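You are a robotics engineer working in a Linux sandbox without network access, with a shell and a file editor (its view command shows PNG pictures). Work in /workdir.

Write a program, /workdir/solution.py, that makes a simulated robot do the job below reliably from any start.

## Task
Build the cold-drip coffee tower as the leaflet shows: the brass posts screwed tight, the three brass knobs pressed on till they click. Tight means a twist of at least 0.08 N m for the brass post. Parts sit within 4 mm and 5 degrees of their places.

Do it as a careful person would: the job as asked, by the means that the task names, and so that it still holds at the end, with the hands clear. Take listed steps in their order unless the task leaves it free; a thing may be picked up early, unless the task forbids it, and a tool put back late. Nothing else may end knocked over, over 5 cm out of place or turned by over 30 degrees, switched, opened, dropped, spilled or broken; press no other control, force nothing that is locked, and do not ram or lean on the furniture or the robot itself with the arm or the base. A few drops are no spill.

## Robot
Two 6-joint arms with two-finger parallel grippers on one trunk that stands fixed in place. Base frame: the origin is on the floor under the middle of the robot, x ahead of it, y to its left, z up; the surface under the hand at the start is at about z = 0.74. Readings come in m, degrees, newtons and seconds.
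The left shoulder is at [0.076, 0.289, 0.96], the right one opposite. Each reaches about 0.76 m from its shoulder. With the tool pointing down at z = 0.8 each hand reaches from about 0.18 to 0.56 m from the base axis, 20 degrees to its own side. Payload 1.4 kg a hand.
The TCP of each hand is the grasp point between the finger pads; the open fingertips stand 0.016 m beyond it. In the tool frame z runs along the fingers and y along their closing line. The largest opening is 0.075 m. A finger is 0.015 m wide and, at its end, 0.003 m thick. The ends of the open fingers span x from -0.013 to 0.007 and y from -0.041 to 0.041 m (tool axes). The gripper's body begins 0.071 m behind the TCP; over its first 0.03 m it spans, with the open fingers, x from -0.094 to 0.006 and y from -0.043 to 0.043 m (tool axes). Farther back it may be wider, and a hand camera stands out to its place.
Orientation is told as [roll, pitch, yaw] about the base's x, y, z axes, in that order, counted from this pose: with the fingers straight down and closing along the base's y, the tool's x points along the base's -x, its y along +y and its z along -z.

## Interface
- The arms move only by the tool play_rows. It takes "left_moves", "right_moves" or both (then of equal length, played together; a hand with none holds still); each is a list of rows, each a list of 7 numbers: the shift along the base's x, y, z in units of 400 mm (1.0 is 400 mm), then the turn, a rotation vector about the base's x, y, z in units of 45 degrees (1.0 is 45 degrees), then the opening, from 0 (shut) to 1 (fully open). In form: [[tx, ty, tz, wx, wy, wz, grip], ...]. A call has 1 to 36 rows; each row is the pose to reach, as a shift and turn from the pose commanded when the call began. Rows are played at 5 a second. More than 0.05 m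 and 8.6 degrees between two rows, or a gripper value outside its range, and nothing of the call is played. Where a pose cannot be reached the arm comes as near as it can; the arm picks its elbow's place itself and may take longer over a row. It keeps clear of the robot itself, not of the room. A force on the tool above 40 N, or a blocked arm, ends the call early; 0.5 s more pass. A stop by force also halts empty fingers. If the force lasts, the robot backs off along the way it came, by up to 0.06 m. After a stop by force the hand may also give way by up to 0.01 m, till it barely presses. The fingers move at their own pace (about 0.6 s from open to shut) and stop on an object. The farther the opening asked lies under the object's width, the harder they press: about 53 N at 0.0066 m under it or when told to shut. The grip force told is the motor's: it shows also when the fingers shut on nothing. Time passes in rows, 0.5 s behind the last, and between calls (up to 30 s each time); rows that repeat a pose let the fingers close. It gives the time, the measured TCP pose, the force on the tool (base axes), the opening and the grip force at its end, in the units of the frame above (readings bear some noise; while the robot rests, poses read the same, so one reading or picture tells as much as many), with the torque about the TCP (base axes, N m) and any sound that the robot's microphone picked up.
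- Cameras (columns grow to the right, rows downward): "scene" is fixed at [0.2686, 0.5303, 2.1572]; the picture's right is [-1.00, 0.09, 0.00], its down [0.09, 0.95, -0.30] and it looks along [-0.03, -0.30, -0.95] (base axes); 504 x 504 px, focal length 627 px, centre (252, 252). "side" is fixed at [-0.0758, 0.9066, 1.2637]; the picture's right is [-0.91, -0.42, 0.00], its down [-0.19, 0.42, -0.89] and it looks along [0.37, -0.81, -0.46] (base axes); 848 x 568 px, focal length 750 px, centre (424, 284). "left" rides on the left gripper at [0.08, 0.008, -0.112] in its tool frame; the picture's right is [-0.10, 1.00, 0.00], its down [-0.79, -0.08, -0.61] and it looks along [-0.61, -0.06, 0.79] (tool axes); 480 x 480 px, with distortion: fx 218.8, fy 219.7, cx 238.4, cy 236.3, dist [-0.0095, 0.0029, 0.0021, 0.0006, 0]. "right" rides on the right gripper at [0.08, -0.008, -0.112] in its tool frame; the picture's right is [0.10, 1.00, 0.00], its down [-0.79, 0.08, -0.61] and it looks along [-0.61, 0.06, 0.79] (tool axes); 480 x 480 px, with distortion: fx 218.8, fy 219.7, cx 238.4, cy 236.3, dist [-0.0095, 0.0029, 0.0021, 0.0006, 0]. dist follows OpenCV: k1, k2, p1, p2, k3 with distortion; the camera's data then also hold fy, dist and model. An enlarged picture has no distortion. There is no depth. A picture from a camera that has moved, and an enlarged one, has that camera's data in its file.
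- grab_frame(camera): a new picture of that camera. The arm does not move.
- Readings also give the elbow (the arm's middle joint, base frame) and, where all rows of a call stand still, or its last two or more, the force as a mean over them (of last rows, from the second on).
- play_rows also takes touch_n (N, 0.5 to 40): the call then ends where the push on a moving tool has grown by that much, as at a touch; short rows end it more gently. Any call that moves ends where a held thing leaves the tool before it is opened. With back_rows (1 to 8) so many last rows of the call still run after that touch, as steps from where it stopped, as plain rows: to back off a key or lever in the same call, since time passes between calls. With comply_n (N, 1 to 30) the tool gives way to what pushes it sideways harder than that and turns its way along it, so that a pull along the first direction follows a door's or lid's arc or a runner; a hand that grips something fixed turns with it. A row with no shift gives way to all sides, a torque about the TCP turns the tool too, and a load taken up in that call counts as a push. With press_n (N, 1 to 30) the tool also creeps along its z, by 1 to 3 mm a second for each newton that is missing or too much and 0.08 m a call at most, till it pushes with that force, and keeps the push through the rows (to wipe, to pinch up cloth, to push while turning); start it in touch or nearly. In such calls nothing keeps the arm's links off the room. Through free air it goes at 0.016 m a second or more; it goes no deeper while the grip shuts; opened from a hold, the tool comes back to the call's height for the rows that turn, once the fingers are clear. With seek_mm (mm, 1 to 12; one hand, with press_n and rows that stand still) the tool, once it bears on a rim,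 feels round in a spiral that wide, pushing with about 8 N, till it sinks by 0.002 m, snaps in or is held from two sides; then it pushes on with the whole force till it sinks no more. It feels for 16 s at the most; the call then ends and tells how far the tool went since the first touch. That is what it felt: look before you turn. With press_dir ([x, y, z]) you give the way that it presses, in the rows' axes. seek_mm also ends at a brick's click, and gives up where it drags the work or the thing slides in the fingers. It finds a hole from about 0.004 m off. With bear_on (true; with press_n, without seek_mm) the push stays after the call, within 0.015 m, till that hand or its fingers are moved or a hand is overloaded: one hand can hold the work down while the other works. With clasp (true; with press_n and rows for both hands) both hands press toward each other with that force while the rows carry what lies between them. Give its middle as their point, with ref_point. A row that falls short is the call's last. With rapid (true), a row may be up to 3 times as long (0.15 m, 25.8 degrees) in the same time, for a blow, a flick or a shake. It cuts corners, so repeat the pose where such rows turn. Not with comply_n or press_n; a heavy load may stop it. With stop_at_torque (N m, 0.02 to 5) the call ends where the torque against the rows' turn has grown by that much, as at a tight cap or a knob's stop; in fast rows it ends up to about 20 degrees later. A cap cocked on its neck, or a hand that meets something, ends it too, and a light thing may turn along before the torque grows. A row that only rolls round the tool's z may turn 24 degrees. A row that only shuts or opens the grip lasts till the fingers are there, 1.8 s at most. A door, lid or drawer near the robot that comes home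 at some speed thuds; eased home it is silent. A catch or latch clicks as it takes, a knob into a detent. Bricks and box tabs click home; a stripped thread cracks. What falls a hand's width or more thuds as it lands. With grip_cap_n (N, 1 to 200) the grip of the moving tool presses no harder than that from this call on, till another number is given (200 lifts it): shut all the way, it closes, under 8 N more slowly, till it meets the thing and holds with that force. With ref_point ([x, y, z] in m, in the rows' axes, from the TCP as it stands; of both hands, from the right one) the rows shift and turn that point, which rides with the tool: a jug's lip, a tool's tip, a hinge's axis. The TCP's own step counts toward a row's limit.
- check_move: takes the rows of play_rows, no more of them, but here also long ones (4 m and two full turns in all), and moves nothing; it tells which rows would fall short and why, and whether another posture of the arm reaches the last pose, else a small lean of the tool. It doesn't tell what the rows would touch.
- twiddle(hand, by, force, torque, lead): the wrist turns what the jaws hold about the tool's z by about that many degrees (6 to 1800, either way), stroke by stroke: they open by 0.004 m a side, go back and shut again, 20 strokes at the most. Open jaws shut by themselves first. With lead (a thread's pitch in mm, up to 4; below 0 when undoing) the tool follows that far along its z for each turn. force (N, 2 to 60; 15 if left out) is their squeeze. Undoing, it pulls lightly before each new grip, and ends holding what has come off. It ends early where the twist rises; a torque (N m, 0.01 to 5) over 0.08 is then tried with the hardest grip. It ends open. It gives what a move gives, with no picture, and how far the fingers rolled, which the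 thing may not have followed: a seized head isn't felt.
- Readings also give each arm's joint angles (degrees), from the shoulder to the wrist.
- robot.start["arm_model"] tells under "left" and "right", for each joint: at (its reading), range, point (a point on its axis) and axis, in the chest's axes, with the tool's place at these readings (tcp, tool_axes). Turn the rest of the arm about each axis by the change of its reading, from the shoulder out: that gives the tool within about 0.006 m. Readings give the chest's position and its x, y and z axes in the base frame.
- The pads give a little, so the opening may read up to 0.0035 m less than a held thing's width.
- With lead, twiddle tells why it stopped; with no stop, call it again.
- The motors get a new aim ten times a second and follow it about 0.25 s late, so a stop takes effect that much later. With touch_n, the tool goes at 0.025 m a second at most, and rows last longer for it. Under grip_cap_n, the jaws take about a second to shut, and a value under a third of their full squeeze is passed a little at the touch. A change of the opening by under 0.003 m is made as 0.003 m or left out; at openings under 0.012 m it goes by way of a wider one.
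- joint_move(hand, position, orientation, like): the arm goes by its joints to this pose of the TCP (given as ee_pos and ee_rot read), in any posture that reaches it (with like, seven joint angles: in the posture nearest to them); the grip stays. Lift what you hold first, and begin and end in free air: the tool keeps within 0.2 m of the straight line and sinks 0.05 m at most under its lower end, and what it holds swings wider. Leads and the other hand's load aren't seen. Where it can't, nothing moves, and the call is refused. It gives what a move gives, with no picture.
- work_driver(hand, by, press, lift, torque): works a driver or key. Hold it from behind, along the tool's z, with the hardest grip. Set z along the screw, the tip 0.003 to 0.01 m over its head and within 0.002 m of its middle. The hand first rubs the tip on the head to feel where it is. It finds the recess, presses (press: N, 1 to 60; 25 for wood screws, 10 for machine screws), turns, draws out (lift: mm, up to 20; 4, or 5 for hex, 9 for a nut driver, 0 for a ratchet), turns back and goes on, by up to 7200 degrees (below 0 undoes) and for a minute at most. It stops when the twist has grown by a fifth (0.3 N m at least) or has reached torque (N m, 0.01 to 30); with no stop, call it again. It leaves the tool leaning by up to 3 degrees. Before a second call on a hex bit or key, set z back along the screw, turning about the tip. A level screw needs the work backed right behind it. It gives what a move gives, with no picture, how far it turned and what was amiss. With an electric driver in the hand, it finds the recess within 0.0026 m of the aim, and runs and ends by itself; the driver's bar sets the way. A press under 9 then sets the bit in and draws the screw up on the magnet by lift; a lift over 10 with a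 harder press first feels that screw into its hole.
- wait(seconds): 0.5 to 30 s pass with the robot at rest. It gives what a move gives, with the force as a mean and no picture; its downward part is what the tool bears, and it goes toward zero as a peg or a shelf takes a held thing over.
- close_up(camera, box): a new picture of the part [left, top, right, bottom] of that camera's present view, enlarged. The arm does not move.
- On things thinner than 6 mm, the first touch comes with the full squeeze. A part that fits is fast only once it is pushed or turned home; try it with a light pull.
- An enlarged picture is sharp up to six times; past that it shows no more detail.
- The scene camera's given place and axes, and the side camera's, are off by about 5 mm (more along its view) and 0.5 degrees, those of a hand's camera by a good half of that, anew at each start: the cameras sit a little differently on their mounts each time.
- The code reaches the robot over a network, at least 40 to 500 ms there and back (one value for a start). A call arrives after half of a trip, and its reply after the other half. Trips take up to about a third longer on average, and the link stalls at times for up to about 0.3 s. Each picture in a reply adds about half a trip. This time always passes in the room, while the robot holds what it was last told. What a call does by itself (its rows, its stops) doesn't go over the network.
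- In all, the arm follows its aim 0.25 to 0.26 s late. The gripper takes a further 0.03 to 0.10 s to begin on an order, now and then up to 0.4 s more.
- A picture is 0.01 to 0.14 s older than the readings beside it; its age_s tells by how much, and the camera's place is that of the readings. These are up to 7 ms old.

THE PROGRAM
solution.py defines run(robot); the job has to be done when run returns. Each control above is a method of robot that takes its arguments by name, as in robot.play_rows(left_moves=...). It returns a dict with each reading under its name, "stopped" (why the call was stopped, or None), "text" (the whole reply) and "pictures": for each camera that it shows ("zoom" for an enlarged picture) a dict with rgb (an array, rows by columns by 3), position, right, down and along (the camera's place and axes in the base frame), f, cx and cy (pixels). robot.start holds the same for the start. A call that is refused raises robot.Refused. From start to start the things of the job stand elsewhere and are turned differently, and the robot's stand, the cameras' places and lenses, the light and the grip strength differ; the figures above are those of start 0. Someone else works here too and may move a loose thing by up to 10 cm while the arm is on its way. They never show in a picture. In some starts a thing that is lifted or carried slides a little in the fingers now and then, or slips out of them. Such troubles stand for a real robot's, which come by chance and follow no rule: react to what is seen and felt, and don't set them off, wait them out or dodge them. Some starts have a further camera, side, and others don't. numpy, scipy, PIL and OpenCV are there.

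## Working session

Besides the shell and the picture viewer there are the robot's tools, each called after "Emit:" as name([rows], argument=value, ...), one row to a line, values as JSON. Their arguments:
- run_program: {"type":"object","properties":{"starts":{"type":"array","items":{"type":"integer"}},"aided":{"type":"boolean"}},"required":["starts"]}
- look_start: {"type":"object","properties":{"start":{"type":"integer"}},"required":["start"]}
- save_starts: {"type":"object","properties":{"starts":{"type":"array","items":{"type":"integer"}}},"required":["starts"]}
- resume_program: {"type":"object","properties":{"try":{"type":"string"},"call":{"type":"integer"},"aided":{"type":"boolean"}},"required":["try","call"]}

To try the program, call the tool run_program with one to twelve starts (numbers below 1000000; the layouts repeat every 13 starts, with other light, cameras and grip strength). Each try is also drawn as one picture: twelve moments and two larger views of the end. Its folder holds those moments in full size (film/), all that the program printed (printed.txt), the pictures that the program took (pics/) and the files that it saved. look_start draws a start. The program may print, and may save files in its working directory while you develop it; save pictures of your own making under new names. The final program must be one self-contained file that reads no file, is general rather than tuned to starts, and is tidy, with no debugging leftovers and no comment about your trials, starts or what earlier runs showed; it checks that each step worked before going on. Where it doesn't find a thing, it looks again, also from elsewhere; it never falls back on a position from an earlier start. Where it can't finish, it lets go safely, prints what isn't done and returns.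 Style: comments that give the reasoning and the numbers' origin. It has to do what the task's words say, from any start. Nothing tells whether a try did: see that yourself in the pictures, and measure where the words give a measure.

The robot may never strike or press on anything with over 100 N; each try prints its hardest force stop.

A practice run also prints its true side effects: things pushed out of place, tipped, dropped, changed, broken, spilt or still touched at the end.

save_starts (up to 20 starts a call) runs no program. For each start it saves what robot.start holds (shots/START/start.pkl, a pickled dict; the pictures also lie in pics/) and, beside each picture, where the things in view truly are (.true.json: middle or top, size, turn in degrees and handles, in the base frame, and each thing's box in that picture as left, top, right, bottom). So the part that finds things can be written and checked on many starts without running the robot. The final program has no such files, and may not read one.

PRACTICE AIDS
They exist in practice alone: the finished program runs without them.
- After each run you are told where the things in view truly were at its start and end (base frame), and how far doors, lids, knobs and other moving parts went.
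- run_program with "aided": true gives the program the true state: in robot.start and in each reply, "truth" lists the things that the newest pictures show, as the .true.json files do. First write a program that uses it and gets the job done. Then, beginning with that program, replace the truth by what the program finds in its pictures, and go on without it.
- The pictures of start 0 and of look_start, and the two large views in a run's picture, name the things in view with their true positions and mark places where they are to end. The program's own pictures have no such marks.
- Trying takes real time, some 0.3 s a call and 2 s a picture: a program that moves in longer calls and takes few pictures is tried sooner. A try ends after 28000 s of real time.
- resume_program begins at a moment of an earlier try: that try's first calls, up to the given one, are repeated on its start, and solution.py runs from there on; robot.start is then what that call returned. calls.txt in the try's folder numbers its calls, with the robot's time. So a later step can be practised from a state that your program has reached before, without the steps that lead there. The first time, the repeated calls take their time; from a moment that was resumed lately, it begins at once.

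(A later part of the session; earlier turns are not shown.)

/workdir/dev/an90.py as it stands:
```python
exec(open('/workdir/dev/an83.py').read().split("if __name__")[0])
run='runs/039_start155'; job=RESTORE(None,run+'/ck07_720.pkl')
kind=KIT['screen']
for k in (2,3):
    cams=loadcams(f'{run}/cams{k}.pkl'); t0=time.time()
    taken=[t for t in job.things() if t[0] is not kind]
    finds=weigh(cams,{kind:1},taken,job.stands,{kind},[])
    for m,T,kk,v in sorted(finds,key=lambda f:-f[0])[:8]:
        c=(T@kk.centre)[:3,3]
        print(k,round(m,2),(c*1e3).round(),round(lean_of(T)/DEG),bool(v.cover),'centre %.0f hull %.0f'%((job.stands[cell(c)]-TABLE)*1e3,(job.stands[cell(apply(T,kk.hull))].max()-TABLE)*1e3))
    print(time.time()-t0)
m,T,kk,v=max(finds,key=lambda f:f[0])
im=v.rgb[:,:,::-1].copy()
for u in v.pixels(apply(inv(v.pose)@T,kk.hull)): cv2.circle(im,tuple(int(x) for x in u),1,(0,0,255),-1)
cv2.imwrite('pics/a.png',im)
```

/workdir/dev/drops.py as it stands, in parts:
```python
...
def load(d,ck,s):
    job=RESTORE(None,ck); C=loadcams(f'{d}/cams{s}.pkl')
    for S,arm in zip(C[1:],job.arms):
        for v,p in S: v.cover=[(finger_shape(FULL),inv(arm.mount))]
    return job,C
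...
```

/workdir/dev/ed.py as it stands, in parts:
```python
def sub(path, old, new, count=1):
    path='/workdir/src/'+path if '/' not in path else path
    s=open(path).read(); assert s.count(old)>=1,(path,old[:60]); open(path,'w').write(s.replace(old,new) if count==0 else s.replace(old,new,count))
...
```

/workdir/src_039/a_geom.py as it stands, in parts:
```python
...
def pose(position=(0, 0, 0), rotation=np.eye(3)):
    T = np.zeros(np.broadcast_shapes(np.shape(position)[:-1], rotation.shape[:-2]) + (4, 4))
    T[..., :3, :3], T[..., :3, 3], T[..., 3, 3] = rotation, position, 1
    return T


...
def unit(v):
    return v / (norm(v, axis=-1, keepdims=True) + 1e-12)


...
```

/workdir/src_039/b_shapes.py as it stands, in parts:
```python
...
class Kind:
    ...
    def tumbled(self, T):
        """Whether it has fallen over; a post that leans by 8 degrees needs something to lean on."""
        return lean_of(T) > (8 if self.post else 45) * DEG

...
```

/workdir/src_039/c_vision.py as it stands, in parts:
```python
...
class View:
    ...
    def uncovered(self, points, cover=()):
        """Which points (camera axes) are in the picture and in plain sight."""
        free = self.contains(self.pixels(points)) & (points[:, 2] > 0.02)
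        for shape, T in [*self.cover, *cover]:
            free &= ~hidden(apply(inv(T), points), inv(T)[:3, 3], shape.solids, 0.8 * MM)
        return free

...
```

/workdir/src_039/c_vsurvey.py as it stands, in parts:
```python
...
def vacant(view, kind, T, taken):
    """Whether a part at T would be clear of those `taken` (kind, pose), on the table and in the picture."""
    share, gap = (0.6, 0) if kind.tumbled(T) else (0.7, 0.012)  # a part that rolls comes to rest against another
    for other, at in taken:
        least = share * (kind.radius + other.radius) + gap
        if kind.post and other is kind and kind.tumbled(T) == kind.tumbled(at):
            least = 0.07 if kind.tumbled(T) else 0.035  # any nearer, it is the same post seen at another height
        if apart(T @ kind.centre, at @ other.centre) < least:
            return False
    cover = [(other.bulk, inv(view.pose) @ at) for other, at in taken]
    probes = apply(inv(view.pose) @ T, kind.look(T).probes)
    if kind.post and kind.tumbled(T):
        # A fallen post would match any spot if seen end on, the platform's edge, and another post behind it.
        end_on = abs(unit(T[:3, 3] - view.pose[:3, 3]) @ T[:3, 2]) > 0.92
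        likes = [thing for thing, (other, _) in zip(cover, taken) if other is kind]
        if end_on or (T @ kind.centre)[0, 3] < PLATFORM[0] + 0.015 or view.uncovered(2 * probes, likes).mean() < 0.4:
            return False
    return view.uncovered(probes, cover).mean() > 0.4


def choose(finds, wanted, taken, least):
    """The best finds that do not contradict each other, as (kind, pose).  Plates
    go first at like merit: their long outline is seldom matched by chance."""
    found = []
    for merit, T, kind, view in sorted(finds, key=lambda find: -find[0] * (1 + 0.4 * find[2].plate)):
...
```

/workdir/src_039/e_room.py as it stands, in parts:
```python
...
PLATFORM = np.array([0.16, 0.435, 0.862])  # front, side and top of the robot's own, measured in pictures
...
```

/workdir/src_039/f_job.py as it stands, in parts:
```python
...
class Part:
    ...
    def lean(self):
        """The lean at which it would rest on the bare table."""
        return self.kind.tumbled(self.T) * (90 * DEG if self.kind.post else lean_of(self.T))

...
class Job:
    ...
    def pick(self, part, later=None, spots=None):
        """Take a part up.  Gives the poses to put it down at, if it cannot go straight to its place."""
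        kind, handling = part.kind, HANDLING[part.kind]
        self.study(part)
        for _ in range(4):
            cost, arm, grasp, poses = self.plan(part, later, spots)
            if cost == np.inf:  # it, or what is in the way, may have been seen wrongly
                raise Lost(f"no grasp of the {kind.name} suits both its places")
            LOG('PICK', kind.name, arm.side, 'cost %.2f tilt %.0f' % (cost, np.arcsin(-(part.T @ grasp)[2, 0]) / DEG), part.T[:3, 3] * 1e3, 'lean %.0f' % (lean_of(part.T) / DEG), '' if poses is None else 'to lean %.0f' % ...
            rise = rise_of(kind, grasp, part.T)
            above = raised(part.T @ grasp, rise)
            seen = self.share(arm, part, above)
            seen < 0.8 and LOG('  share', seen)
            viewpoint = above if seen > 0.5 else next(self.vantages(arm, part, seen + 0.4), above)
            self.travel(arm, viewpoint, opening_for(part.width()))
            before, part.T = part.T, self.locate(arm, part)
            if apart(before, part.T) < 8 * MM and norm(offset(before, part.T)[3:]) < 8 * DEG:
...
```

View /workdir/pics/a.png

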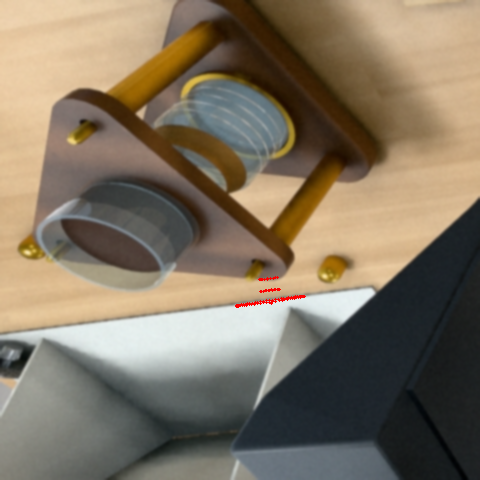

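```bash
cd /workdir; sed -n 128,242p src/b_shapes.py
```

```text
def cup_shape():
    shape = Shape().wall(28, 18, 28, 48, opaque=False).rim(28, 48).rim(26, 48, 0.5)
    shape.wall(25.6, 20, 25.6, 36, 0.5).rim(25.6, 36).rim(28, 18, 0.5)
    return shape.wall(22, 2, 22, 18, 0.5).rim(21, 0, 0.3)


def screen_shape():
    shape = Shape().wall(23.6, 0, 23.6, 2, 0).rim(23.6, 2).wall(4, 2, 4, 11, 0.5)
    return shape.wall(6.5, 11, 6.5, 20.5).rim(6.2, 20.7, 0.5).rim(6.5, 11, 0.5)


def tank_shape():
    shape = Shape().wall(29, 18, 29, 78, opaque=False).rim(29, 78).rim(27, 78, 0.5)
    return shape.rim(29, 18, 0.5).wall(17.2, 3, 17.2, 18, 0.5).rim(17.2, 3, 0.3)


def lid_shape():
    shape = Shape().wall(29, 7, 29, 11.6).rim(29, 7, 0.5).rim(28.7, 11.9).wall(24, 0, 26, 7, 0.3)
    return shape.rim(24, 0, 0.2).wall(6, 12, 6, 20, 0).wall(9, 20, 9, 29.3, 0.5).rim(8.7, 29.7, 0.5)


class Kind:
    """A kind of part: its shape, the cylinder round it, the colour that level rings (r, z) on it
    show, the leans at which it may rest when it has tumbled, and the colour it then has, if another."""

    def __init__(self, name, shape, radius, height, colour, rings, count=1, leans=(), flank=None):
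        self.name, self.shape, self.count, self.colour = name, shape, count, colour
        self.radius, self.height, self.leans = radius * MM, height * MM, DEG * np.array(leans)
        self.centre = pose(self.height / 2 * UP)
        self.hull = np.vstack([np.zeros(3), *(line[0] for line in shape.lines)])
        self.probes = np.vstack([circle(r * MM, z * MM, 16 // len(rings))[0] for r, z in rings])
        self.body = np.vstack([circle(self.radius, z, 12)[0] for z in np.linspace(0, self.height, 7)])
        self.plate, self.post = bool(shape.plates), "post" in name
        self.floor = TABLE + RACK_TOP * self.post  # what it stands on at first
        self.period = 120 * DEG * self.plate  # the turn after which it looks the same
        self.bulk = Shape().wall(radius, 0, radius, height, 0) if shape.glass else shape
        self.side = side = copy(self)
        side.colour = flank or colour
        if shape.glass:  # one cannot see through a vessel from the side
            side.probes, side.shape = circle(self.radius / 2, self.height / 2, 16)[0], copy(shape)
            side.shape.solids = shape.solids + shape.glass

    def tumbled(self, T):
        """Whether it has fallen over; a post that leans by 8 degrees needs something to lean on."""
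        return lean_of(T) > (8 if self.post else 45) * DEG

    def look(self, T):
        """The kind as it shows at T."""
        return self.side if self.tumbled(T) else self

    def resting(self, lean):
        """Its pose with its centre over the origin, its axis leaning toward x and its lowest point at 0."""
        T = pose(rotation=rot((0, lean, 0))) @ inv(self.centre)
        return raised(T, -apply(T, self.hull)[:, 2].min())

    def tumbles(self, yaws):
        """The poses other than upright in which it may rest, turned by these yaws.
        A steep post is most likely on the rack, a flat one on the table."""
        return [upright((self.floor - TABLE) * np.cos(lean) * UP, yaw) @ self.resting(lean)
                for lean in self.leans for yaw in (yaws if lean < np.pi else yaws[:1])]

    def extent(self, T):
        """How far it reaches from its centre, about, as seen from above."""
        return max(self.radius, self.height / 2 * np.sin(lean_of(T)))


# Colours as logarithms against the table's: brightness, red over green and
# green over blue; each with its spread under different lights.
DARK_WOOD, PALE_WOOD = ((-0.57, 0.06, -0.04), (0.3, 0.11, 0.18)), ((0.13, -0.04, 0), (0.2, 0.06, 0.1))
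BRASS, BLACK = ((-0.42, 0.13, 1.3), (0.5, 0.16, 0.6)), ((-1.3, 0.03, 0.18), (0.55, 0.2, 0.38))
COFFEE, LEATHER = ((-1.03, 0.11, 0), (0.25, 0.1, 0.18)), ((-0.35, 0.05, 0.14), (0.22, 0.12, 0.2))
STEEL, BLUE = ((0.1, -0.22, -0.3), (0.45, 0.08, 0.12)), ((-0.38, -0.46, -0.4), (0.42, 0.2, 0.22))
GLASS, DEEP_BLUE = ((-0.1, -0.21, -0.24), (0.45, 0.08, 0.09)), ((-0.45, -0.6, -0.47), (0.35, 0.2, 0.18))
BARE = (0, 0, 0), (0.4, 0.07, 0.12)
JET = (-1.3, -0.14, -0.15), (0.55, 0.2, 0.35)  # the more a black post leans, the less it mirrors the table

PROPPED = (15, 32, 50, 70, 90)  # a post may come to lean on its neighbours at any angle

# The plainest to tell come first; what they cover is not searched again.
KIT = {kind.name: kind for kind in (
    Kind("base", base_shape(), 82, 29, DARK_WOOD, [(40, 18), (20, 18)]),
    Kind("dark shelf", shelf_shape(23), 75, 10, DARK_WOOD, [(36, 10)]),
    Kind("pale shelf", shelf_shape(18), 75, 10, PALE_WOOD, [(32, 10)]),
    Kind("tank", tank_shape(), 29, 78, BLUE, [(18, 35), (18, 60)], 1, (52, 90, 180), DEEP_BLUE),
    Kind("cup", cup_shape(), 28, 48, COFFEE, [(13, 36)], 1, (68, 90, 180), GLASS),
    Kind("lid", lid_shape(), 29, 30, DARK_WOOD, [(19, 12)], 1, (138,)),
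    Kind("screen", screen_shape(), 24, 21, STEEL, [(16, 2)], 1, (132,)),
    Kind("brass post", post_shape(89.9, 22), 7.5, 112, BRASS, [(3, z) for z in (15, 38, 60, 82)], 3, PROPPED),
    Kind("black post", post_shape(71.9, 18), 7.5, 90, BLACK, [(3, z) for z in (12, 30, 48, 65)], 3, PROPPED, JET),
    Kind("carafe", carafe_shape(), 29, 69, LEATHER, [(24.5, 56)], 1, (90, 180), GLASS),
    Kind("knob", knob_shape(), 9, 20, BRASS, [(4, 7), (4, 13)], 3, (90,)))}

# A finger in tool axes, as its camera shows it: at each z, the x of the pad's
# far edge and the finger's thickness.  The near edge runs at x = 6.2.
FINGER = MM * np.array([(14.2, -5.75, 2.3), (6.2, -13.5, 4.0), (-6.8, -22.9, 6.0),
                        (-18.8, -30.3, 9.8), (-30.8, -38.0, 15.1), (-48.0, -58.0, 24.0), (-60.0, -94.0, 31.0)])


def finger_shape(width):
    shape = Shape()
    z, far, thick = FINGER[:-1].T
    for side in (-1, 1):
        inner = np.c_[far, np.full(len(z), side * width / 2), z]
        outer = np.c_[np.full(len(z), 6.2 * MM), side * (width / 2 + thick), z]
        tip = np.array([(4.5 * MM, side * (width / 2 + y * MM), 17.2 * MM) for y in (0.5, 2.5)])
        for line in (inner, outer):
            shape.lines += [(*segment(a, b, 5), 1.0) for a, b in zip(line[:4], line[1:5])]
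        shape.lines.append((*segment(*tip, 3), 3.0))
        across = np.array([0, 1, 0])
        shape.solids.append(solid(np.vstack([tip, inner, outer, inner + (outer - inner) * across,
                                             outer + (inner - outer) * across])))
    body = [(x, y, z) for x in (-0.094, 0.008) for y in (-0.07, 0.07) for z in (-0.2, -0.052)]
    shape.solids.append(solid(np.array(body)))
    return shape
```

```bash
cd /workdir; cat > /tmp/e1.py <<'E'
exec(open('dev/ed.py').read())
sub('c_vsurvey.py','''    if kind.post and kind.tumbled(T):
        # A fallen post would match any spot if seen end on, the platform's edge, and another post behind it.
        end_on = abs(unit(T[:3, 3] - view.pose[:3, 3]) @ T[:3, 2]) > 0.92
        likes = [thing for thing, (other, _) in zip(cover, taken) if other is kind]
        if end_on or (T @ kind.centre)[0, 3] < PLATFORM[0] + 0.015 or view.uncovered(2 * probes, likes).mean() < 0.4:
            return False
    return view.uncovered(probes, cover).mean() > 0.4
''','''    end_on = abs(unit(T[:3, 3] - view.pose[:3, 3]) @ T[:3, 2])
    if kind.post and kind.tumbled(T):
        # A fallen post would match any spot if seen end on, the platform's edge, and another post behind it.
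        likes = [thing for thing, (other, _) in zip(cover, taken) if other is kind]
        if (end_on > 0.92 or (T @ kind.centre)[0, 3] < PLATFORM[0] + 0.015
                or view.uncovered(2 * probes, likes).mean() < 0.4):
            return False
    if kind.height < 1.1 * kind.radius and end_on < 0.25:  # a disc seen edge on would match any straight edge
        return False
    return view.uncovered(probes, cover).mean() > 0.4
''')
E
grep -n "height < 1.1" src/*.py; python3 - <<'E'
for n,r,h in (('base',82,29),('shelf',75,10),('lid',29,30),('screen',24,21),('cup',28,48)): print(n,h/r)
E
```

```text
base 0.35365853658536583
shelf 0.13333333333333333
lid 1.0344827586206897
screen 0.875
cup 1.7142857142857142
```

```bash
cd /workdir; cat > /tmp/e1.py <<'E'
exec(open('dev/ed.py').read())
sub('c_vsurvey.py','''    if kind.post and kind.tumbled(T):
        # A fallen post would match any spot if seen end on, the platform's edge, and another post behind it.
        end_on = abs(unit(T[:3, 3] - view.pose[:3, 3]) @ T[:3, 2]) > 0.92
        likes = [thing for thing, (other, _) in zip(cover, taken) if other is kind]
        if end_on or (T @ kind.centre)[0, 3] < PLATFORM[0] + 0.015 or view.uncovered(2 * probes, likes).mean() < 0.4:
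            return False
''','''    along = abs(unit(T[:3, 3] - view.pose[:3, 3]) @ T[:3, 2])
    if kind.post and kind.tumbled(T):
        # A fallen post would match any spot if seen end on, the platform's edge, and another post behind it.
        likes = [thing for thing, (other, _) in zip(cover, taken) if other is kind]
        if (along > 0.92 or (T @ kind.centre)[0, 3] < PLATFORM[0] + 0.015
                or view.uncovered(2 * probes, likes).mean() < 0.4):
            return False
    elif kind.name in ("screen", "lid") and kind.tumbled(T) and along < 0.25:
        return False  # a disc that is seen edge on would match any straight edge
''')
sub('f_job.py','''            if cost == np.inf:  # it, or what is in the way, may have been seen wrongly
''','''            if cost == np.inf:  # it, or what is in the way, may have been seen wrongly
                self.vain += [(0, part.T, kind)] * bool(part.lean())
''')
E
python3 /tmp/e1.py; ./mk.sh; python3 dev/an90.py
```

```text
attr? fit any 1141
2 0.35 [624. 139. 752.] 132 True centre 0 hull 38
2 0.34 [622. 153. 752.] 132 True centre 0 hull 31
2 0.33 [628. -90. 752.] 132 True centre 0 hull 53
2 0.32 [625. -89. 752.] 132 True centre 0 hull 46
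2 0.32 [ 659. -518.  752.] 132 False centre 0 hull 33
2 0.32 [622. 152. 752.] 132 True centre 0 hull 31
2 0.31 [640. -71. 752.] 132 True centre 8 hull 53
2 0.3 [627. 135. 752.] 132 True centre 0 hull 53
29.163586139678955
3 0.38 [619. 139. 752.] 132 True centre 0 hull 23
3 0.38 [625. 136. 752.] 132 True centre 0 hull 46
3 0.36 [623. 132. 752.] 132 True centre 0 hull 38
3 0.36 [621. 138. 752.] 132 True centre 0 hull 31
3 0.35 [625. 135. 752.] 132 True centre 0 hull 46
3 0.32 [ 659. -518.  752.] 132 False centre 0 hull 33
3 0.32 [ 614. -115.  752.] 132 True centre 0 hull 26
3 0.32 [619. 355. 752.] 132 True centre 0 hull 61
28.871230125427246
```

```bash
cd /workdir; grep -n -B14 -A8 "do not get round" runs/039_start158/log.txt | cut -c1-230; echo; grep -n -B10 -A4 "do not get round" runs/039_start152/log.txt | cut -c1-230
```

```text
74-[168 276]   held brass post 0.78 [-0.62  0.33  0.61  0.01  0.34  0.  ] w 14.0
75-[169 276]   tower 0.78 [-0.02  1.   -0.37  0.1   0.13  0.07]
76-[169 276]    close 0.72 [-0.01 -0.11 -0.02]
77-[172 279]   land [-1.16  0.18 11.  ]
78-[173 281]    dip [-0.72 -0.09  3.96]
79-[178 286]   tower 0.80 [ 0.32 -0.17 -0.16  0.13  0.12  0.22]
80-[178 286]    close 0.78 [-0.07 -0.06  0.17]
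81-[178 286] INSPECT brass post 0.71 [ 0.23  0.01  3.78 -0.02  0.18 -0.  ]
82-[178 286] TIGHTEN left 29.999999999999996 140.0
83-[178 286] travel right [  94.83 -496.86  990.  ] gap 30.0 slack 8.39238845595946
84-[179 294] travel left [485.21  -9.21 904.56] gap 30.0 slack 3.5148251496268053
85-[183 305]   tower 0.82 [ 4.   -0.96  0.5   0.15  0.07  0.45]
86-[190 311]   tower 0.83 [-3.43  2.31 -1.86  0.15  0.13 -0.18]
87-[197 318]   settle 22.497530233694416
88:[197 318] !! SETBACK Trouble('the fingers do not get round the brass post')
89-[199 321] travel left [485.4   -1.96 902.7 ] gap 30.0 slack 30.6493982372741
90-[203 328]   tower 0.82 [ 0.56 -0.18 -0.06 -0.07 -0.    0.  ]
91-[203 328]    close 0.85 [ 0.01 -0.11 -0.26]
92-[203 328] INSPECT brass post 0.75 [ 0.02 -0.23  3.72  0.27  0.11 -0.  ]
93-[203 328] TIGHTEN right 37.5 140.00000000000003
94-[203 328] travel left [ 94.83 497.06 990.  ] gap 30.0 slack 12.956281991884294
95-[205 338] travel right [491.81 -10.7  904.02] gap 30.0 slack 4.845175902816978
96-[209 350]   tower 0.79 [-0.28 -0.62 -0.76  0.1  -0.17  0.  ]

102-[222 401]   stroke 720 lag [ 0.25  0.88  0.93 -0.35  0.11  0.01] F [-8.9 -8.4  2.3] M [ 0.09 -0.15  0.04] w 14.3 g 29
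103-[226 407]   tower 0.78 [-0.03 -0.17 -1.78 -0.06  0.09 -0.09]
104-[233 415]   settle 2.4446338063485
105-[234 416]   gripped F [-15.7  -3.3   0.2] M [ 0.11 -0.28  0.  ] w 14.3 g 27
106-[235 421]   stroke 840 lag [ 0.19  1.55 -0.48  0.97 -0.36  0.5 ] F [-7.5 -7.6  0.4] M [-0.01 -0.03  0.07] w 14.0 g 29
107-[239 426]   tower 0.78 [ 0.1  -0.07 -2.04 -0.08  0.09  0.03]
108-[241 430]   gripped F [ 0.3 -0.7  1.6] M [-0.14  0.11  0.02] w 14.3 g 29
109-[242 434]   stroke 960 lag [ 0.19  1.76 -0.81  1.03  0.12  0.21] F [-8.3 -7.3  2.4] M [-0.02 -0.03  0.1 ] w 14.3 g 29
110-[246 440]   tower 0.78 [ 0.05  0.01 -1.94 -0.09  0.09 -0.09]
111-[253 448]   settle 7.113250852910083
112:[253 448] !! SETBACK Trouble('the fingers do not get round the brass post')
113-[255 451] travel right [580.41 -47.16 901.92] gap 30.0 slack 39.46440933711993
114-[259 459]   tower 0.78 [-0.31 -0.75 -1.43  0.09  0.15 -0.2 ]
115-[259 459]    close 0.79 [ 0.15  0.09 -0.16]
116-[259 459] INSPECT brass post 0.67 [ 0.13  0.09  1.29 -0.29  0.1  -0.  ]
```

```bash
cd /workdir; cat src/d_arm.py
```

```text
# ---------------------------------------------------------------------- arms

JOINTS = [0, 1, 3, 4, 5, 6]  # the readings list a seventh joint that this arm lacks
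NEUTRAL = DEG * np.array([0, 0, 90, 90, 90, 0])  # upper arm upright, tool straight down
FULL = 0.075  # widest opening
# Measured on the arm: how far each joint trails its command by friction, idle and per
# N m of load; its stiffness (N m per rad), how much it bends per N m, and its play.
LAG = DEG * np.array([0.3, 0.26, 0.52, 0.38, 0.38, 0.36])
LAG_GROWTH = DEG * np.array([0, 0.06, 0, 0.21, 0.39, 0])
STIFFNESS = np.array([80.0, 80, 80, 10, 10, 10])
BENDING = DEG * np.array([0, 0.08, 0.08, 0.35, 0.35, 0])
BLOCKED = 11 * DEG  # the robot gives up on a joint that trails by a degree more
PLAY = DEG * np.array([0.13, 0, 0, 0, 0.07, 0])
# Spread of the errors that must be calibrated each time: shift of the whole arm,
# the joints' zeros, the camera's mount, and the bending of arm and wrist.
SPREAD = np.r_[[0.02] * 3, DEG * np.array([0.5, 1, 1, 3, 3, 3]), [3 * MM] * 3, [0.35 * DEG] * 3, 0.3, 0.5]


def linkage(home, axes, points, turns):
    """Tool pose, joint axes and points on them after the joints have turned."""
    T, moved = np.eye(4), []
    for axis, point, turn in zip(axes, points, np.moveaxis(turns, -1, 0)):
        T = T @ pose(point, rot(np.multiply.outer(turn, axis))) @ pose(-point)
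        moved.append((T[..., :3, :3] @ axis, apply(T, point)))
    return T @ home, *(np.stack(column, -2) for column in zip(*moved))


class Arm:
    """One arm.  Poses are true ones: the readings corrected by a model of
    their errors, which the hand's camera calibrates."""

    def __init__(self, robot, side):
        self.robot, self.side = robot, side
        start = robot.start
        model = start["arm_model"][side]
        chest = pose(start["chest position"], np.array(start["chest axes"]).T)
        self.q = DEG * np.array(model["at"])[JOINTS]
        self.limits = DEG * np.array(model["range"])[JOINTS].T
        tool = chest @ pose(model["tcp"], np.array(model["tool_axes"]).T)
        home, axes, self.points = linkage(tool, np.array(model["axis"])[JOINTS] @ chest[:3, :3].T,
                                          apply(chest, model["point"])[JOINTS], NEUTRAL - self.q)
        # In the neutral posture the arm lies in one plane, square to the base.
        self.shoulder = self.points[0] * (1, 1, 0)
        self.points[:, 1] = home[1, 3] = self.shoulder[1]
        self.home, self.axes = pose(home[:3, 3], DOWN), axes.round()
        self.lens = View(start["pictures"][side])
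        self.told_mount = inv(self.chain(self.q)[0]) @ self.lens.told
        self.errors, self.play = np.zeros(len(SPREAD)), np.zeros(6)
        self.command = self.q  # joint angles last asked for
        self.hitch = None  # why the last rows were not played through
        self.rested = True
        self.opening = FULL
        self.load = 0.0  # weight in the hand
        self.snaps = 0  # how many were heard while this arm worked
        self.barred = []  # postures that did not work out
        self.take(start)

    # Kinematics

    def chain(self, q):
        return linkage(self.home, self.axes, self.points, q - NEUTRAL)

    def jacobian(self, q, point=(0, 0, 0)):
        T, axes, points = self.chain(q)
        return np.concatenate([cross(axes, apply(T, point)[..., None, :] - points), axes], -1).swapaxes(-1, -2)

    def strength(self, q):
        """The hardest push (N) straight down that keeps all joints short of BLOCKED."""
        return BLOCKED / abs(self.jacobian(q)[..., 2, :] / STIFFNESS).max(-1)

    def weight_torques(self, q):
        """Torque of the links' weight on each joint; masses of a typical 5 kg arm."""
        T, axes, points = self.chain(q)
        p = np.moveaxis(points, -2, 0)
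        centres = np.stack([p[0], (p[1] + p[2]) / 2, (p[2] + p[3]) / 2, (p[3] + p[4]) / 2, p[5],
                            apply(T, (-0.044, 0, -0.085))], -2)
        borne = 9.81 * np.triu(np.tile([0, 1.3, 1.0, 0.45, 0.4, 0.7], (6, 1)))
        return (axes * cross(borne @ centres - borne.sum(1)[:, None] * points, -UP)).sum(-1)

    def bias(self, q, errors):
        """True less read joint angles."""
        return errors[3:9] + BENDING * self.weight_torques(q) * (1 + np.repeat(errors[15:], 3))

    def tool(self, q=None):
        """True tool pose, now or at the readings q."""
        q = self.q + self.play if q is None else q
        return pose(self.errors[:3]) @ self.chain(q + self.bias(q, self.errors))[0]

    @property
    def mount(self):
        return self.told_mount @ nudge(self.errors[9:15])

    def solve(self, T):
        """The readings at which the tool truly is at T, and how far they are from
        the joints' limits (below 0 if T is out of reach)."""
        wrist = np.r_[self.points[5, :2], self.points[4, 2]]  # where the last two axes meet
        at = apply(T @ inv(self.home), wrist) - self.errors[:3] - self.shoulder
        swing = np.arctan2(at[..., 1], at[..., 0])
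        R = rot(np.multiply.outer(-swing, UP)) @ T[..., :3, :3] @ DOWN
        pitch = np.arctan2(R[..., 0, 2], R[..., 2, 2])
        # In the arm's plane, as complex numbers: outward + i upward.
        corners = (np.vstack([self.points[1:4], wrist]) - self.shoulder) @ (1, 0, 1j)
        upper, fore, drop = np.diff(corners)
        span = norm(at[..., :2], axis=-1) + 1j * at[..., 2] - corners[0] - drop * np.exp(-1j * pitch)
        cos = (abs(span) ** 2 - abs(upper) ** 2 - abs(fore) ** 2) / abs(2 * upper * fore)
        bend = np.arccos(np.clip(cos, -1, 1))
        elbow = np.angle(fore / upper) + np.maximum(bend, 12 * DEG)
        lift = np.angle((upper + fore * np.exp(-1j * elbow)) / span)
        turns = np.stack([swing, lift, elbow, pitch - lift - elbow, -np.arcsin(np.clip(R[..., 1, 2], -1, 1)),
                          np.arctan2(R[..., 1, 0], R[..., 1, 1])], -1)
        true = NEUTRAL + turns * self.axes.sum(1)
        q = true - self.bias(true - self.errors[3:9], self.errors)
        # A nearly straight elbow (under 12 degrees) counts as a limit, too.
        return q, np.minimum(np.minimum(q - self.limits[0], self.limits[1] - q).min(-1), bend - 12 * DEG)

    def bearing(self, position):
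        """Direction from the shoulder."""
        return np.arctan2(position[..., 1] - self.shoulder[1], position[..., 0] - self.shoulder[0])

    # Motion

    def take(self, reply):
        """Keep a reply's readings."""
        def reading(name):
            return np.array(reply[f"{self.side}_{name}"], float)
        # Angles come in tenths of a degree; the position sharpens them.
        q = DEG * reading("joint angles")[JOINTS]
        J = self.jacobian(q)[:3]
        q = q + J.T @ np.linalg.solve(J @ J.T + 0.01 * np.eye(3), reading("ee_pos") - self.chain(q)[0][:3, 3])
        self.q, self.play = q, np.clip(self.play - (q - self.q), -PLAY, PLAY)
        self.width, self.moment = float(reading("width")), reading("moment")
        self.snaps += any(sound in str(reply.get("heard")) for sound in ("snap", "click"))

    def jump(self, q):
        """Go to q by the robot's own joint move, which also makes the command known."""
        T = self.chain(q)[0]
        angles = Rotation.from_matrix(T[:3, :3] @ DOWN).as_euler("xyz", degrees=True)
        try:
            reply = self.robot.joint_move(hand=self.side, position=T[:3, 3].tolist(), orientation=angles.tolist(),
                                          like=np.insert(q / DEG, 2, 0).tolist())
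            self.take(reply)
            self.command = self.q if reply["stopped"] else q
        except self.robot.Refused:
            self.command = self.q  # right but for the friction
        self.rested = False

    def relax(self):
        """Command the arm to stay where it is.  Rows count from the robot's own command,
        which it alters near its body or at full stretch, at times without a word."""
        self.jump(self.q + self.effort(self.q))

    def astray(self):
        """Whether the hand, in free air, is farther from its command than friction explains."""
        shift, turn = norm(offset(*self.chain(np.array([self.q, self.command]))[0]).reshape(2, 3), axis=1)
        return shift > 0.02 or turn > 3.2 * DEG

    def rows(self, path):
        """The arguments of play_rows or check_move for a path of joint angles."""
        origin, grip = self.chain(self.command)[0], np.clip(self.opening / FULL, 0, 1)
        rows = [[*(T[:3, 3] - origin[:3, 3]) / 0.4, *rotvec(T[:3, :3] @ origin[:3, :3].T) / (45 * DEG), grip]
                for T in self.chain(path)[0]]
        return {self.side + "_moves": np.array(rows).tolist()}

    def vet(self, goal):
        """Make sure that the robot, which shuns its own body, lets the hand go straight to `goal`."""
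        q = self.solve(goal)[0]
        # Commands lead the joints by a few millimetres, which may be toward the body.
        path = np.linspace(self.command, self.solve(pose(MM * np.array([-3, 0, -3])) @ goal)[0], 4)[1:]
        if "meet the robot" in self.robot.check_move(**self.rows(path))["text"]:
            self.barred.append(q)
            raise Trouble(f"the {self.side} hand would come too near the robot")

    def send(self, commands, opening=None, **options):
        """Play joint commands, one a row; tells whether all were played."""
        self.opening = self.opening if opening is None else opening
        limit = (2.7 if options.get("rapid") else 0.9) * np.array([0.05, 8.6 * DEG])
        path, last = [], self.command
        for q in np.clip(commands, self.limits[0] + 0.2 * DEG, self.limits[1] - 0.2 * DEG):
            poses = self.chain(np.linspace(last, q, 9))[0]
            step = np.max([norm(offset(A, B).reshape(2, 3), axis=1) for A, B in zip(poses, poses[1:])], axis=0)
            path += list(np.linspace(last, q, 2 + int(max(8 * step / limit)))[1:])
            last = q
        for chunk in np.array_split(path, 1 + (len(path) - 1) // 36):
            reply = self.robot.play_rows(**self.rows(chunk), **options)
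            self.take(reply)
            self.command, self.rested = chunk[-1], False
            self.hitch = reply["stopped"] or ("out of reach" if "out of reach" in reply["text"] else None)
            if self.hitch:
                self.relax()  # the command is no longer the one sent
                if "left the tool" in self.hitch:
                    raise Lost(f"the {self.side} hand has lost what it held")
                return False
        return True

    def lag(self, q):
        return LAG + LAG_GROWTH * abs(self.weight_torques(q) - self.jacobian(q)[2] * self.load)

    def effort(self, q, push=0.0):
        """What a command needs beyond q to bear the load and push down with `push` N."""
        return self.jacobian(q)[2] * (self.load - push) / STIFFNESS

    def trace(self, path, opening=None, push=0.0, **options):
        """Follow joint angles, leading each joint by its friction lag."""
        lead, last, commands = np.zeros(6), self.q, []
        for q in path:
            moved = abs(q - last) > 0.1 * DEG
            lead, last = np.where(moved, np.sign(q - last) * self.lag(q), lead), np.where(moved, q, last)
            commands.append(q + lead + self.effort(q, push))
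        return self.send(commands, opening, **options)

    def move(self, goal, speed=0.1, **options):
        """Go straight to a true pose, or as near as the joints allow."""
        here = self.tool()
        d = offset(here, goal)
        count = 1 + int(max(norm(d[:3]) / (0.2 * speed), norm(d[3:]) / (7 * DEG)))
        path = self.solve(here @ nudge(np.outer(np.arange(1, count + 1) / count, d)))[0]
        return self.trace(path - self.play, **options)

    def nod(self, point, dz):
        """Move `point` (tool axes) up or down by the shoulder alone: one joint cannot stray from its arc."""
        turn = dz / self.jacobian(self.q, point)[2, 1]
        self.trace(self.q + np.outer((0.3, 0.55, 0.8, 1), turn * np.eye(6)[1]))

    def settle(self, goal, point=(0, 0, 0), tolerance=0.6 * MM, lever=0.02, height=0.4, tries=12):
        """Bring `point` (tool axes) to where it is with the tool at `goal`.  A joint
        that moves stops about 0.15 degrees off at random, so each go moves as few
        as pay.  A turn counts by `lever` (m), an error in z by the share `height`."""
        weights = np.array([1, 1, height, 0.02, 0.02, lever])
        extra = np.zeros(6)
        for k in range(tries + 1):
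            here = self.tool()
            error = weights * np.r_[apply(goal, point) - apply(here, point), rotvec(goal[:3, :3] @ here[:3, :3].T)]
            if k == tries or norm(error) < tolerance * (1 + k / 12):
                return norm(error)
            if k == 4 and norm(error) > 2.5 * MM:
                self.relax()
            J, choices = weights[:, None] * self.jacobian(self.q, point), []
            for joints in (list(c) for count in (1, 2, 3, 4, 6) for c in combinations(range(6), count)):
                step, A = np.zeros(6), J[:, joints]
                step[joints] = np.linalg.solve(A.T @ A + 1e-5 * np.eye(len(joints)), A.T @ error)
                choices.append((norm(error - J @ step) ** 2 + (0.1 * DEG * norm(A)) ** 2, step))
            step = min(choices, key=lambda choice: choice[0])[1]
            way, before, lag = np.sign(step), self.q, self.lag(self.q)
            extra = np.where(extra * way > 0, extra, 0)
            self.send([self.q + step + way * (lag + PLAY) + abs(way) * self.play + extra + self.effort(self.q)])
            extra = np.where(abs(self.q - before) < 0.08 * DEG, extra + 0.3 * way * lag, 0)

    def grip(self, opening, **options):
        """Work the fingers with the joints relaxed where they are."""
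        self.trace([self.q], opening, **options)

    # Sight

    def look(self, points):
        """A picture, enlarged round the true world points."""
        if not self.rested:
            # A picture is older than its readings, and the soft arm swings on for a moment.
            self.take(self.robot.wait(seconds=0.6))
            self.rested = True
        box = frame(self.lens, apply(inv(self.tool() @ self.mount), points))
        view = View(self.robot.close_up(camera=self.side, box=box)["pictures"]["zoom"])
        # The arm may have crept on since its last reading; the picture tells by how much.
        T, now = self.chain(self.q)[0], view.told @ inv(self.told_mount)
        weights = np.repeat([1, 0.2], 3)
        J = weights[:, None] * self.jacobian(self.q)
        crept = weights * np.r_[now[:3, 3] - T[:3, 3], rotvec(now[:3, :3] @ T[:3, :3].T)]
        step = np.linalg.solve(J.T @ J + 1e-4 * np.eye(6), J.T @ crept)
        self.q, self.play = self.q + step, np.clip(self.play - step, -PLAY, PLAY)
        view.pose = self.tool() @ self.mount
        view.cover = [(finger_shape(self.width), inv(self.mount))]
        return view

    def calibrate(self, sightings, fingers):
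        """Fit the error model to sightings (joint angles, fit, true pose of the
        thing) and to a fit of the fingers."""
        def whitening(fit, floor):
            return inv(np.linalg.cholesky(inv(fit.information + np.eye(6)) + np.diag(np.repeat(floor, 3) ** 2)))
        q, fits, things = zip(*sightings)
        q, things = np.array(q), np.array(things)
        # The model leaves about 0.5 mm and 0.12 degrees unexplained.
        scales = [whitening(fingers, (0.3 * MM, 0.3 * DEG))] + [whitening(fit, (0.5 * MM, 0.12 * DEG)) for fit in fits]

        def residuals(errors):
            mount = self.told_mount @ nudge(errors[9:15])
            seen = inv(pose(errors[:3]) @ self.chain(q + self.bias(q, errors))[0] @ mount) @ things
            rows = np.concatenate([scale @ offset(fit.T, T)
                                   for scale, fit, T in zip(scales, [fingers, *fits], [inv(mount), *seen])])
            return np.r_[rows / (1 + rows ** 2 / 9) ** 0.25, errors / SPREAD]
        self.errors = least_squares(residuals, self.errors, x_scale=SPREAD, max_nfev=30).x
```

```bash
cd /workdir; sed -n '182,201p' runs/039_start158/calls.txt | cut -c1-260; echo; sed -n '246,256p' runs/039_start152/calls.txt | cut -c1-260; grep -n "TIGHTEN" runs/039_start152/log.txt | head -3; cat dev/shots.py | head -20
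```

```text
182 304.8 s wait
183 304.9 s close_up
184 305.3 s check_move
185 306.3 s play_rows
186 307.1 s play_rows
187 308.0 s play_rows
188 310.1 s play_rows
189 311.4 s wait
190 311.5 s close_up
191 312.7 s play_rows
192 313.6 s play_rows
193 314.4 s play_rows
194 315.3 s play_rows
195 316.2 s joint_move
196 317.1 s play_rows
197 317.9 s play_rows
198 318.8 s joint_move
199 321.0 s play_rows
200 326.6 s play_rows
201 327.9 s wait

246 440.1 s close_up
247 441.4 s play_rows
248 442.4 s play_rows
249 443.5 s play_rows
250 444.6 s play_rows
251 445.6 s joint_move
252 446.6 s play_rows
253 447.7 s play_rows
254 448.7 s joint_move
255 450.9 s play_rows
256 458.0 s play_rows
82:[166 302] TIGHTEN right 48.0 119.99999999999999
117:[259 459] TIGHTEN right 37.5 99.99999999999999
182:[383 640] TIGHTEN left 22.5 119.99999999999996
exec(open('/workdir/dev/lib.py').read())
ims=[]
for a in sys.argv[2:]:
    run,ns=a.split(':'); pic=callpics(run); calls=[int(l.split()[0]) for l in open(f'runs/{run}/calls.txt') if 'close_up' in l]
    for n in ns.split(','):
        k=max(c for c in calls if c<=int(n)); im=cv2.resize(pic(k).rgb[:,:,::-1],(320,320)); cv2.putText(im,f'{run[9:]} {k}',(3,16),0,.55,(0,0,255),2); ims.append(im)
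c=int(sys.argv[1]); ims+=[0*ims[0]]*(-len(ims)%c)
cv2.imwrite('pics/a.png',np.vstack([np.hstack(ims[k:k+c]) for k in range(0,len(ims),c)]))
```

```bash
cd /workdir; python3 dev/shots.py 4 039_start158:183,190,202 039_start152:246; python3 - <<'E'
import pickle,numpy as np
np.set_printoptions(precision=1,suppress=True,linewidth=200)
r=pickle.load(open('/workdir/runs/039_start158/rec.pkl','rb')); print(type(r),len(r)); print(r[190] if isinstance(r,list) else list(r)[:5])
E
sed -n 1,80p dev/hook.py
```

```text
<class 'tuple'> 4
[1, 'joint_move', {'hand': 'left', 'position': [0.09510826262419339, 0.4986417233569907, 0.9925677382692129], 'orientation': [0.0, -0.7852272866334417, 80.00000000000001], 'like': [-80.00000000000001, -6.453468866288376, 0.0, 107.66486203659412, 78.0033795430608, 90.0, -1.1843736815641352e-14]}, {'stopped': None, 'time': 1.4, 'left_ee_pos': [0.0959, 0.5017, 0.9929], 'left_ee_rot': [0.5, -1.0, 79.0], 'left_wrist_force': [0.3, -0.4, -0.6], 'left_moment': [0.02, 0.01, -0.06], 'left_width': 0.075, 'left_grip_force': 0.0, 'left_joint angles': [-79.4, -6.0, 0.0, 107.2, 77.8, 90.5, -0.4], 'left_elbow': [0.059, 0.2929, 1.223], 'right_ee_pos': [0.3515, -0.1774, 0.9614], 'right_ee_rot': [0.5, -0.1, 0.1], 'right_wrist_force': [0.6, -0.2, 0.5], 'right_moment': [-0.04, 0.01, 0.0], 'right_width': 0.075, 'right_grip_force': 0.1, 'right_joint angles': [19.9, 18.6, 0.0, 87.0, 74.1, 89.6, 19.8], 'right_elbow': [0.1578, -0.2639, 1.2099], 'chest position': [0.0001, 0.0001, 0.9599], 'chest axes': [[1.0, 0.0001, 0.0], [-0.0001, 1.0, 0.0], [0.0, 0.0, 1.0]]}]


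# ---- development hooks (not part of the final program)
import pickle, time, os, functools, traceback, sys
np.set_printoptions(precision=2,suppress=True,linewidth=220,legacy='1.25')
U6=np.array([1e3]*3+[1/DEG]*3)
SHAPES={k:v.shape for k,v in KIT.items()}
_N=[0]; _R=[None]
def LOG(*a):
    r=_R[0]
    if r is None: return
    with open('log.txt','a') as f: print(f'[{r.n} {r.t:.0f}]',*a,file=f)
def STATUS(arm,tag=''):
    r=arm.reply; LOG(tag,'F',np.array(r.get(arm.side+'_mean force',r[arm.side+'_wrist_force'])),'M',arm.moment,'w %.1f g %.0f'%(arm.width*1e3,r[arm.side+'_grip_force']))
def overlay(view,items,k=1):
    im=cv2.resize(view.rgb[:,:,::-1],None,fx=k,fy=k,interpolation=cv2.INTER_CUBIC) if k!=1 else view.rgb[:,:,::-1].copy()
    for (shape,T,cover),col in zip(items,[(0,255,0),(255,0,255),(255,255,0),(0,0,255)]*9):
        P,W,u,n=view.edges(shape,T,cover)
        for p in u: cv2.circle(im,tuple(np.rint(((p+.5)*k-.5)*4).astype(int).tolist()),2,col,-1,cv2.LINE_AA,2)
    return im
def SNAP(view,items,name):
    if _R[0] is None: return
    os.makedirs('dbg',exist_ok=True); n=_R[0].n
    im=overlay(view,items); cv2.putText(im,f'{n} {name}',(3,14),0,.45,(0,0,255),1)
    f=f'dbg/{n:04d}'
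    while os.path.exists(f+'.jpg'): f+='b'
    cv2.imwrite(f+'.jpg',im)
    pickle.dump((view.pose,[(T,) for _,T,_ in items],name),open(f+'.pkl','wb'))
def DUMP(job,name,x): pickle.dump(x,open(name+'.pkl','wb'))
class Proxy:
    def __init__(s,robot,n=0): s.r=robot; s.n=n; s.start=robot.start; s.Refused=robot.Refused; s.t=robot.start['time']; _R[0]=s
    def __getattr__(s,k):
        f=getattr(s.r,k)
        def g(**kw):
            s.n+=1; r=f(**kw); s.t=r.get('time',s.t)
            if r.get('stopped'): LOG('!! STOPPED',r['stopped'][:90])
            if r.get('heard'): LOG('!! HEARD',r['heard'])
            if 'out of reach' in r.get('text',''): LOG('!! SHORT',r['text'][r['text'].index('out of reach'):][44:150].split(chr(10))[0])
            if k in('play_rows','joint_move'):
                with open('rec.pkl','ab') as o: pickle.dump((s.n,k,kw,{a:b for a,b in r.items() if a not in('pictures','text')}),o)
            return r
        return g
_take=Arm.take
def _take2(self,reply):
    cmd=getattr(self,'_cmd',None); self._cmd=None; self.reply=reply; _take(self,reply)
    if _R[0] is not None and cmd is not None:
        with open('joints.pkl','ab') as o: pickle.dump((_R[0].n,self.side,cmd,self.q.copy(),self.play.copy()),o)
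Arm.take=_take2
_send=Arm.send
def _send2(self,commands,*a,**k):
    self._cmd=np.array(commands)[-1]; return _send(self,commands,*a,**k)
Arm.send=_send2
def _enc(x):
    if isinstance(x,Kind): return ('KIND',x.name)
    if isinstance(x,Part): return ('PART',x.kind.name,x.T,{k:v for k,v in x.__dict__.items() if k not in('kind','T')})
    if isinstance(x,(list,tuple)): return type(x)(map(_enc,x))
    return x
def _dec(x):
    if isinstance(x,tuple) and x and isinstance(x[0],str) and x[0]=='KIND': return KIT[x[1]]
    if isinstance(x,tuple) and x and isinstance(x[0],str) and x[0]=='PART':
        p=Part(KIT[x[1]],x[2]); p.__dict__.update(x[3]); return p
    if isinstance(x,(list,tuple)): return type(x)(map(_dec,x))
    return x
def CHECKPOINT(job,name):
    if _R[0] is None: return
    st={k:_enc(v) for k,v in job.__dict__.items() if k in('base','built','loose','rack','shift','area','surveys')}; st['fallen']=[k.name for k in job.fallen]; st['stands']=job.stands.astype(np.float16)
    arms=[{k:v for k,v in a.__dict__.items() if k not in('robot','reply','lens')} for a in job.arms]
    if not os.path.exists('first.pkl'): pickle.dump(job.robot.start,open('first.pkl','wb'))
    pickle.dump((job.robot.n,st,arms),open(f'ck{name}_{job.robot.n}.pkl','wb')); LOG('==== checkpoint',name)
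def RESTORE(robot,path):
    n,st,arms=pickle.load(open(path,'rb')); first=pickle.load(open(os.path.dirname(path)+'/first.pkl','rb'))
    if robot is None:
        class p: pass
    else: p=Proxy(robot,n)
    p.start=first; job=Job(p)
    job.__dict__.update({k:_dec(v) for k,v in st.items()}); job.stands=job.stands.astype(float).round(3); job.fallen={KIT[k] for k in job.fallen}
    for a,d in zip(job.arms,arms): a.__dict__.update(d)
    return job
```

View /workdir/pics/a.png

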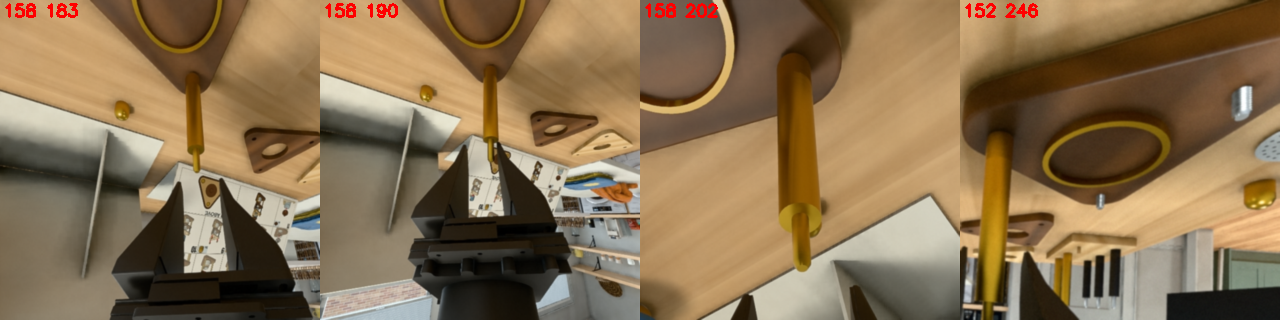

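```bash
cd /workdir; cat > dev/an91.py <<'E'
import pickle,numpy as np,sys
np.set_printoptions(precision=1,suppress=True,linewidth=200)
def it(f):
    with open(f,'rb') as o:
        while True:
            try: yield pickle.load(o)
            except EOFError: return
run,a,b=sys.argv[1],int(sys.argv[2]),int(sys.argv[3])
J={}
for n,side,cmd,q,play in it(f'runs/{run}/joints.pkl'): J[n]=(side,cmd,q)
for n,k,kw,r in it(f'runs/{run}/rec.pkl'):
    if a<=n<=b:
        side=kw.get('hand') or ('left' if 'left_moves' in kw else 'right')
        print(n,k[:5],np.array(r[side+'_ee_pos'])*1e3,np.array(r[side+'_joint angles'])[[0,1,3,4,5,6]],'cmd-q',np.degrees(J[n][1]-J[n][2]) if n in J else '', 'F',np.array(r[side+'_wrist_force']),'el',np.array(r[side+'_elbow'])*1e3)
E
python3 dev/an91.py 039_start158 185 199; echo;  python3 dev/an91.py 039_start152 242 254
```

```text
185 play_ [491.7 -27.3 912. ] [ 42.5  63.   25.4  78.9 121.3  74.3] cmd-q [-0.2 -0.2  1.3 -0.5  0.2 -0.3] F [-6.5  7.  -0.9] el [ 248.   128.  1079.9]
186 play_ [490.6 -25.8 910.1] [ 42.5  63.2  25.4  79.3 121.6  75.1] cmd-q [-0.  -2.1  1.6 -0.5  0.6 -0.1] F [ 6.2 -6.4  0.4] el [ 248.   127.  1079.1]
187 play_ [490.5 -23.2 914.7] [ 42.4  61.8  27.   78.7 121.9  74. ] cmd-q [ 0.1 -0.2 -1.6  0.7  0.4 -0.6] F [ 1.5 -1.6 -1.2] el [ 246.   128.8 1085.1]
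188 play_ [497.6 -27.9 878.3] [ 41.8  55.3  48.3  60.1 120.2  73.6] cmd-q [-0.3  2.   0.7 -0.  -0.9  0.4] F [-3.   2.   6.5] el [ 237.  142. 1110.]
191 play_ [496.1 -28.2 878.6] [ 41.9  52.8  53.2  56.2 120.1  73.7] cmd-q [-0.1  2.6  1.6  0.1 -1.4  0.6] F [-0.7  0.8  8.1] el [ 230.9  146.1 1120.1]
192 play_ [495.8 -28.1 878.2] [ 41.9  52.8  53.3  56.1 120.1  73.8] cmd-q [-0.   4.  -0.1  1.9 -1.6  0.6] F [-5.1  3.6  6.4] el [ 230.9  146.1 1120.1]
193 play_ [495.8 -28.2 877.9] [ 41.9  53.1  52.7  56.6 120.   73.5] cmd-q [ 0.   3.9  0.6  1.4 -1.7  0.3] F [-2.2  0.3  8.5] el [ 232.1  145.8 1118.1]
194 play_ [495.8 -28.3 878. ] [ 41.9  53.5  51.8  57.4 120.1  74. ] cmd-q [-0.   3.5  0.9  1.  -1.4  0.4] F [-5.3  6.   5.9] el [ 232.8  144.9 1117.2]
195 joint [494.9 -27.8 880.7] [ 42.   53.3  51.6  58.  120.4  73.9] cmd-q  F [-6.6  6.9 -2.7] el [ 232.2  145.1 1117.9]
196 play_ [494.9 -29.3 877.6] [ 42.1  54.4  50.1  58.8 120.1  73.8] cmd-q [-0.   2.9  1.5  0.9 -1.2  0.1] F [-7.   6.3  5.6] el [ 234.   142.9 1114. ]
197 play_ [494.7 -30.2 877. ] [ 42.1  55.4  48.3  60.3 120.1  74.2] cmd-q [-0.1  3.   1.8  0.3 -1.4  0.6] F [-6.6  8.   7.7] el [ 236.   140.8 1109.9]
198 joint [496.5 -27.8 880.2] [ 41.9  55.3  47.8  60.8 120.5  74.1] cmd-q  F [ 2.1 -1.7  1.2] el [ 235.9  142.1 1110. ]
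199 play_ [493.2 -24.9 947.4] [ 42.   58.6  26.1  78.9 120.5  74.1] cmd-q [-0.  -0.3 -1.1  0.6 -0.   0. ] F [-3.3  2.9 -1.1] el [ 242.   136.  1098.1]

242 play_ [570.8 -41.5 844. ] [ 36.2  62.4  48.   47.1 135.5  56.3] cmd-q [ 0.2  1.8 -0.8  1.   0.1  0.2] F [-8.3 -7.3  2.4] el [ 264.9 -149.9 1082. ]
243 play_ [570.6 -42.4 842.5] [ 36.1  62.2  48.6  46.6 135.6  56.3] cmd-q [ 0.   0.1 -0.6  0.5 -0.1 -0. ] F [ 4.6  3.  -0.1] el [ 265.1 -150.3 1083. ]
244 play_ [582.6 -54.4 836.5] [ 16.8  61.2  51.3  44.4  47.  -65.5] cmd-q [-0.1  1.8 -2.6  1.9 -0.5 -0.5] F [-3.  -0.3 -1.4] el [ 301.1 -227.  1087.2]
247 play_ [586.3 -52.3 841.8] [ 16.8  61.2  50.4  44.3  46.7 -65.5] cmd-q [-0.1  0.2  0.2 -0.5 -0.8  0.5] F [ 1.1 -0.2  0.5] el [ 300.9 -227.1 1087. ]
248 play_ [581.7 -53.  834.2] [ 16.8  61.3  51.8  43.9  46.5 -65.8] cmd-q [-0.  -0.1 -0.5  0.4 -0.5 -0.3] F [-2.   0.1 -0.3] el [ 300.9 -227.1 1087. ]
249 play_ [581.2 -52.5 834.7] [ 16.9  61.2  51.8  43.9  46.6 -65.3] cmd-q [-0.1  0.1 -1.6  0.9 -0.1  0.2] F [-1.5 -0.2 -1.3] el [ 300.9 -227.1 1087. ]
250 play_ [587.7 -51.4 844.5] [ 16.8  61.2  50.1  44.2  46.6 -65. ] cmd-q [ 0.1  0.   0.3 -0.3  0.   0.4] F [8.5 2.8 0.9] el [ 300.9 -227.1 1087. ]
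251 joint [587.8 -50.8 844.4] [ 16.9  61.2  50.1  44.   46.6 -65. ] cmd-q  F [-0.5  0.5  0.5] el [ 300.9 -227.1 1087. ]
252 play_ [579.8 -53.4 830.9] [ 16.9  61.2  52.6  43.3  46.6 -65.6] cmd-q [ 0.  -0.  -1.2  0.6  0.  -0.3] F [ 7.1  1.1 -0.1] el [ 300.9 -227.1 1087. ]
253 play_ [579.4 -54.  832.8] [ 16.8  61.2  52.3  44.   46.6 -65.7] cmd-q [ 0.1  0.1 -1.8  0.6  0.   0.1] F [-2.7  0.2 -1. ] el [ 300.9 -227.1 1087. ]
254 joint [579.2 -53.5 832.5] [ 16.9  61.2  52.2  44.1  46.6 -65.6] cmd-q  F [1.6 0.9 0. ] el [ 300.9 -227.1 1087. ]
```

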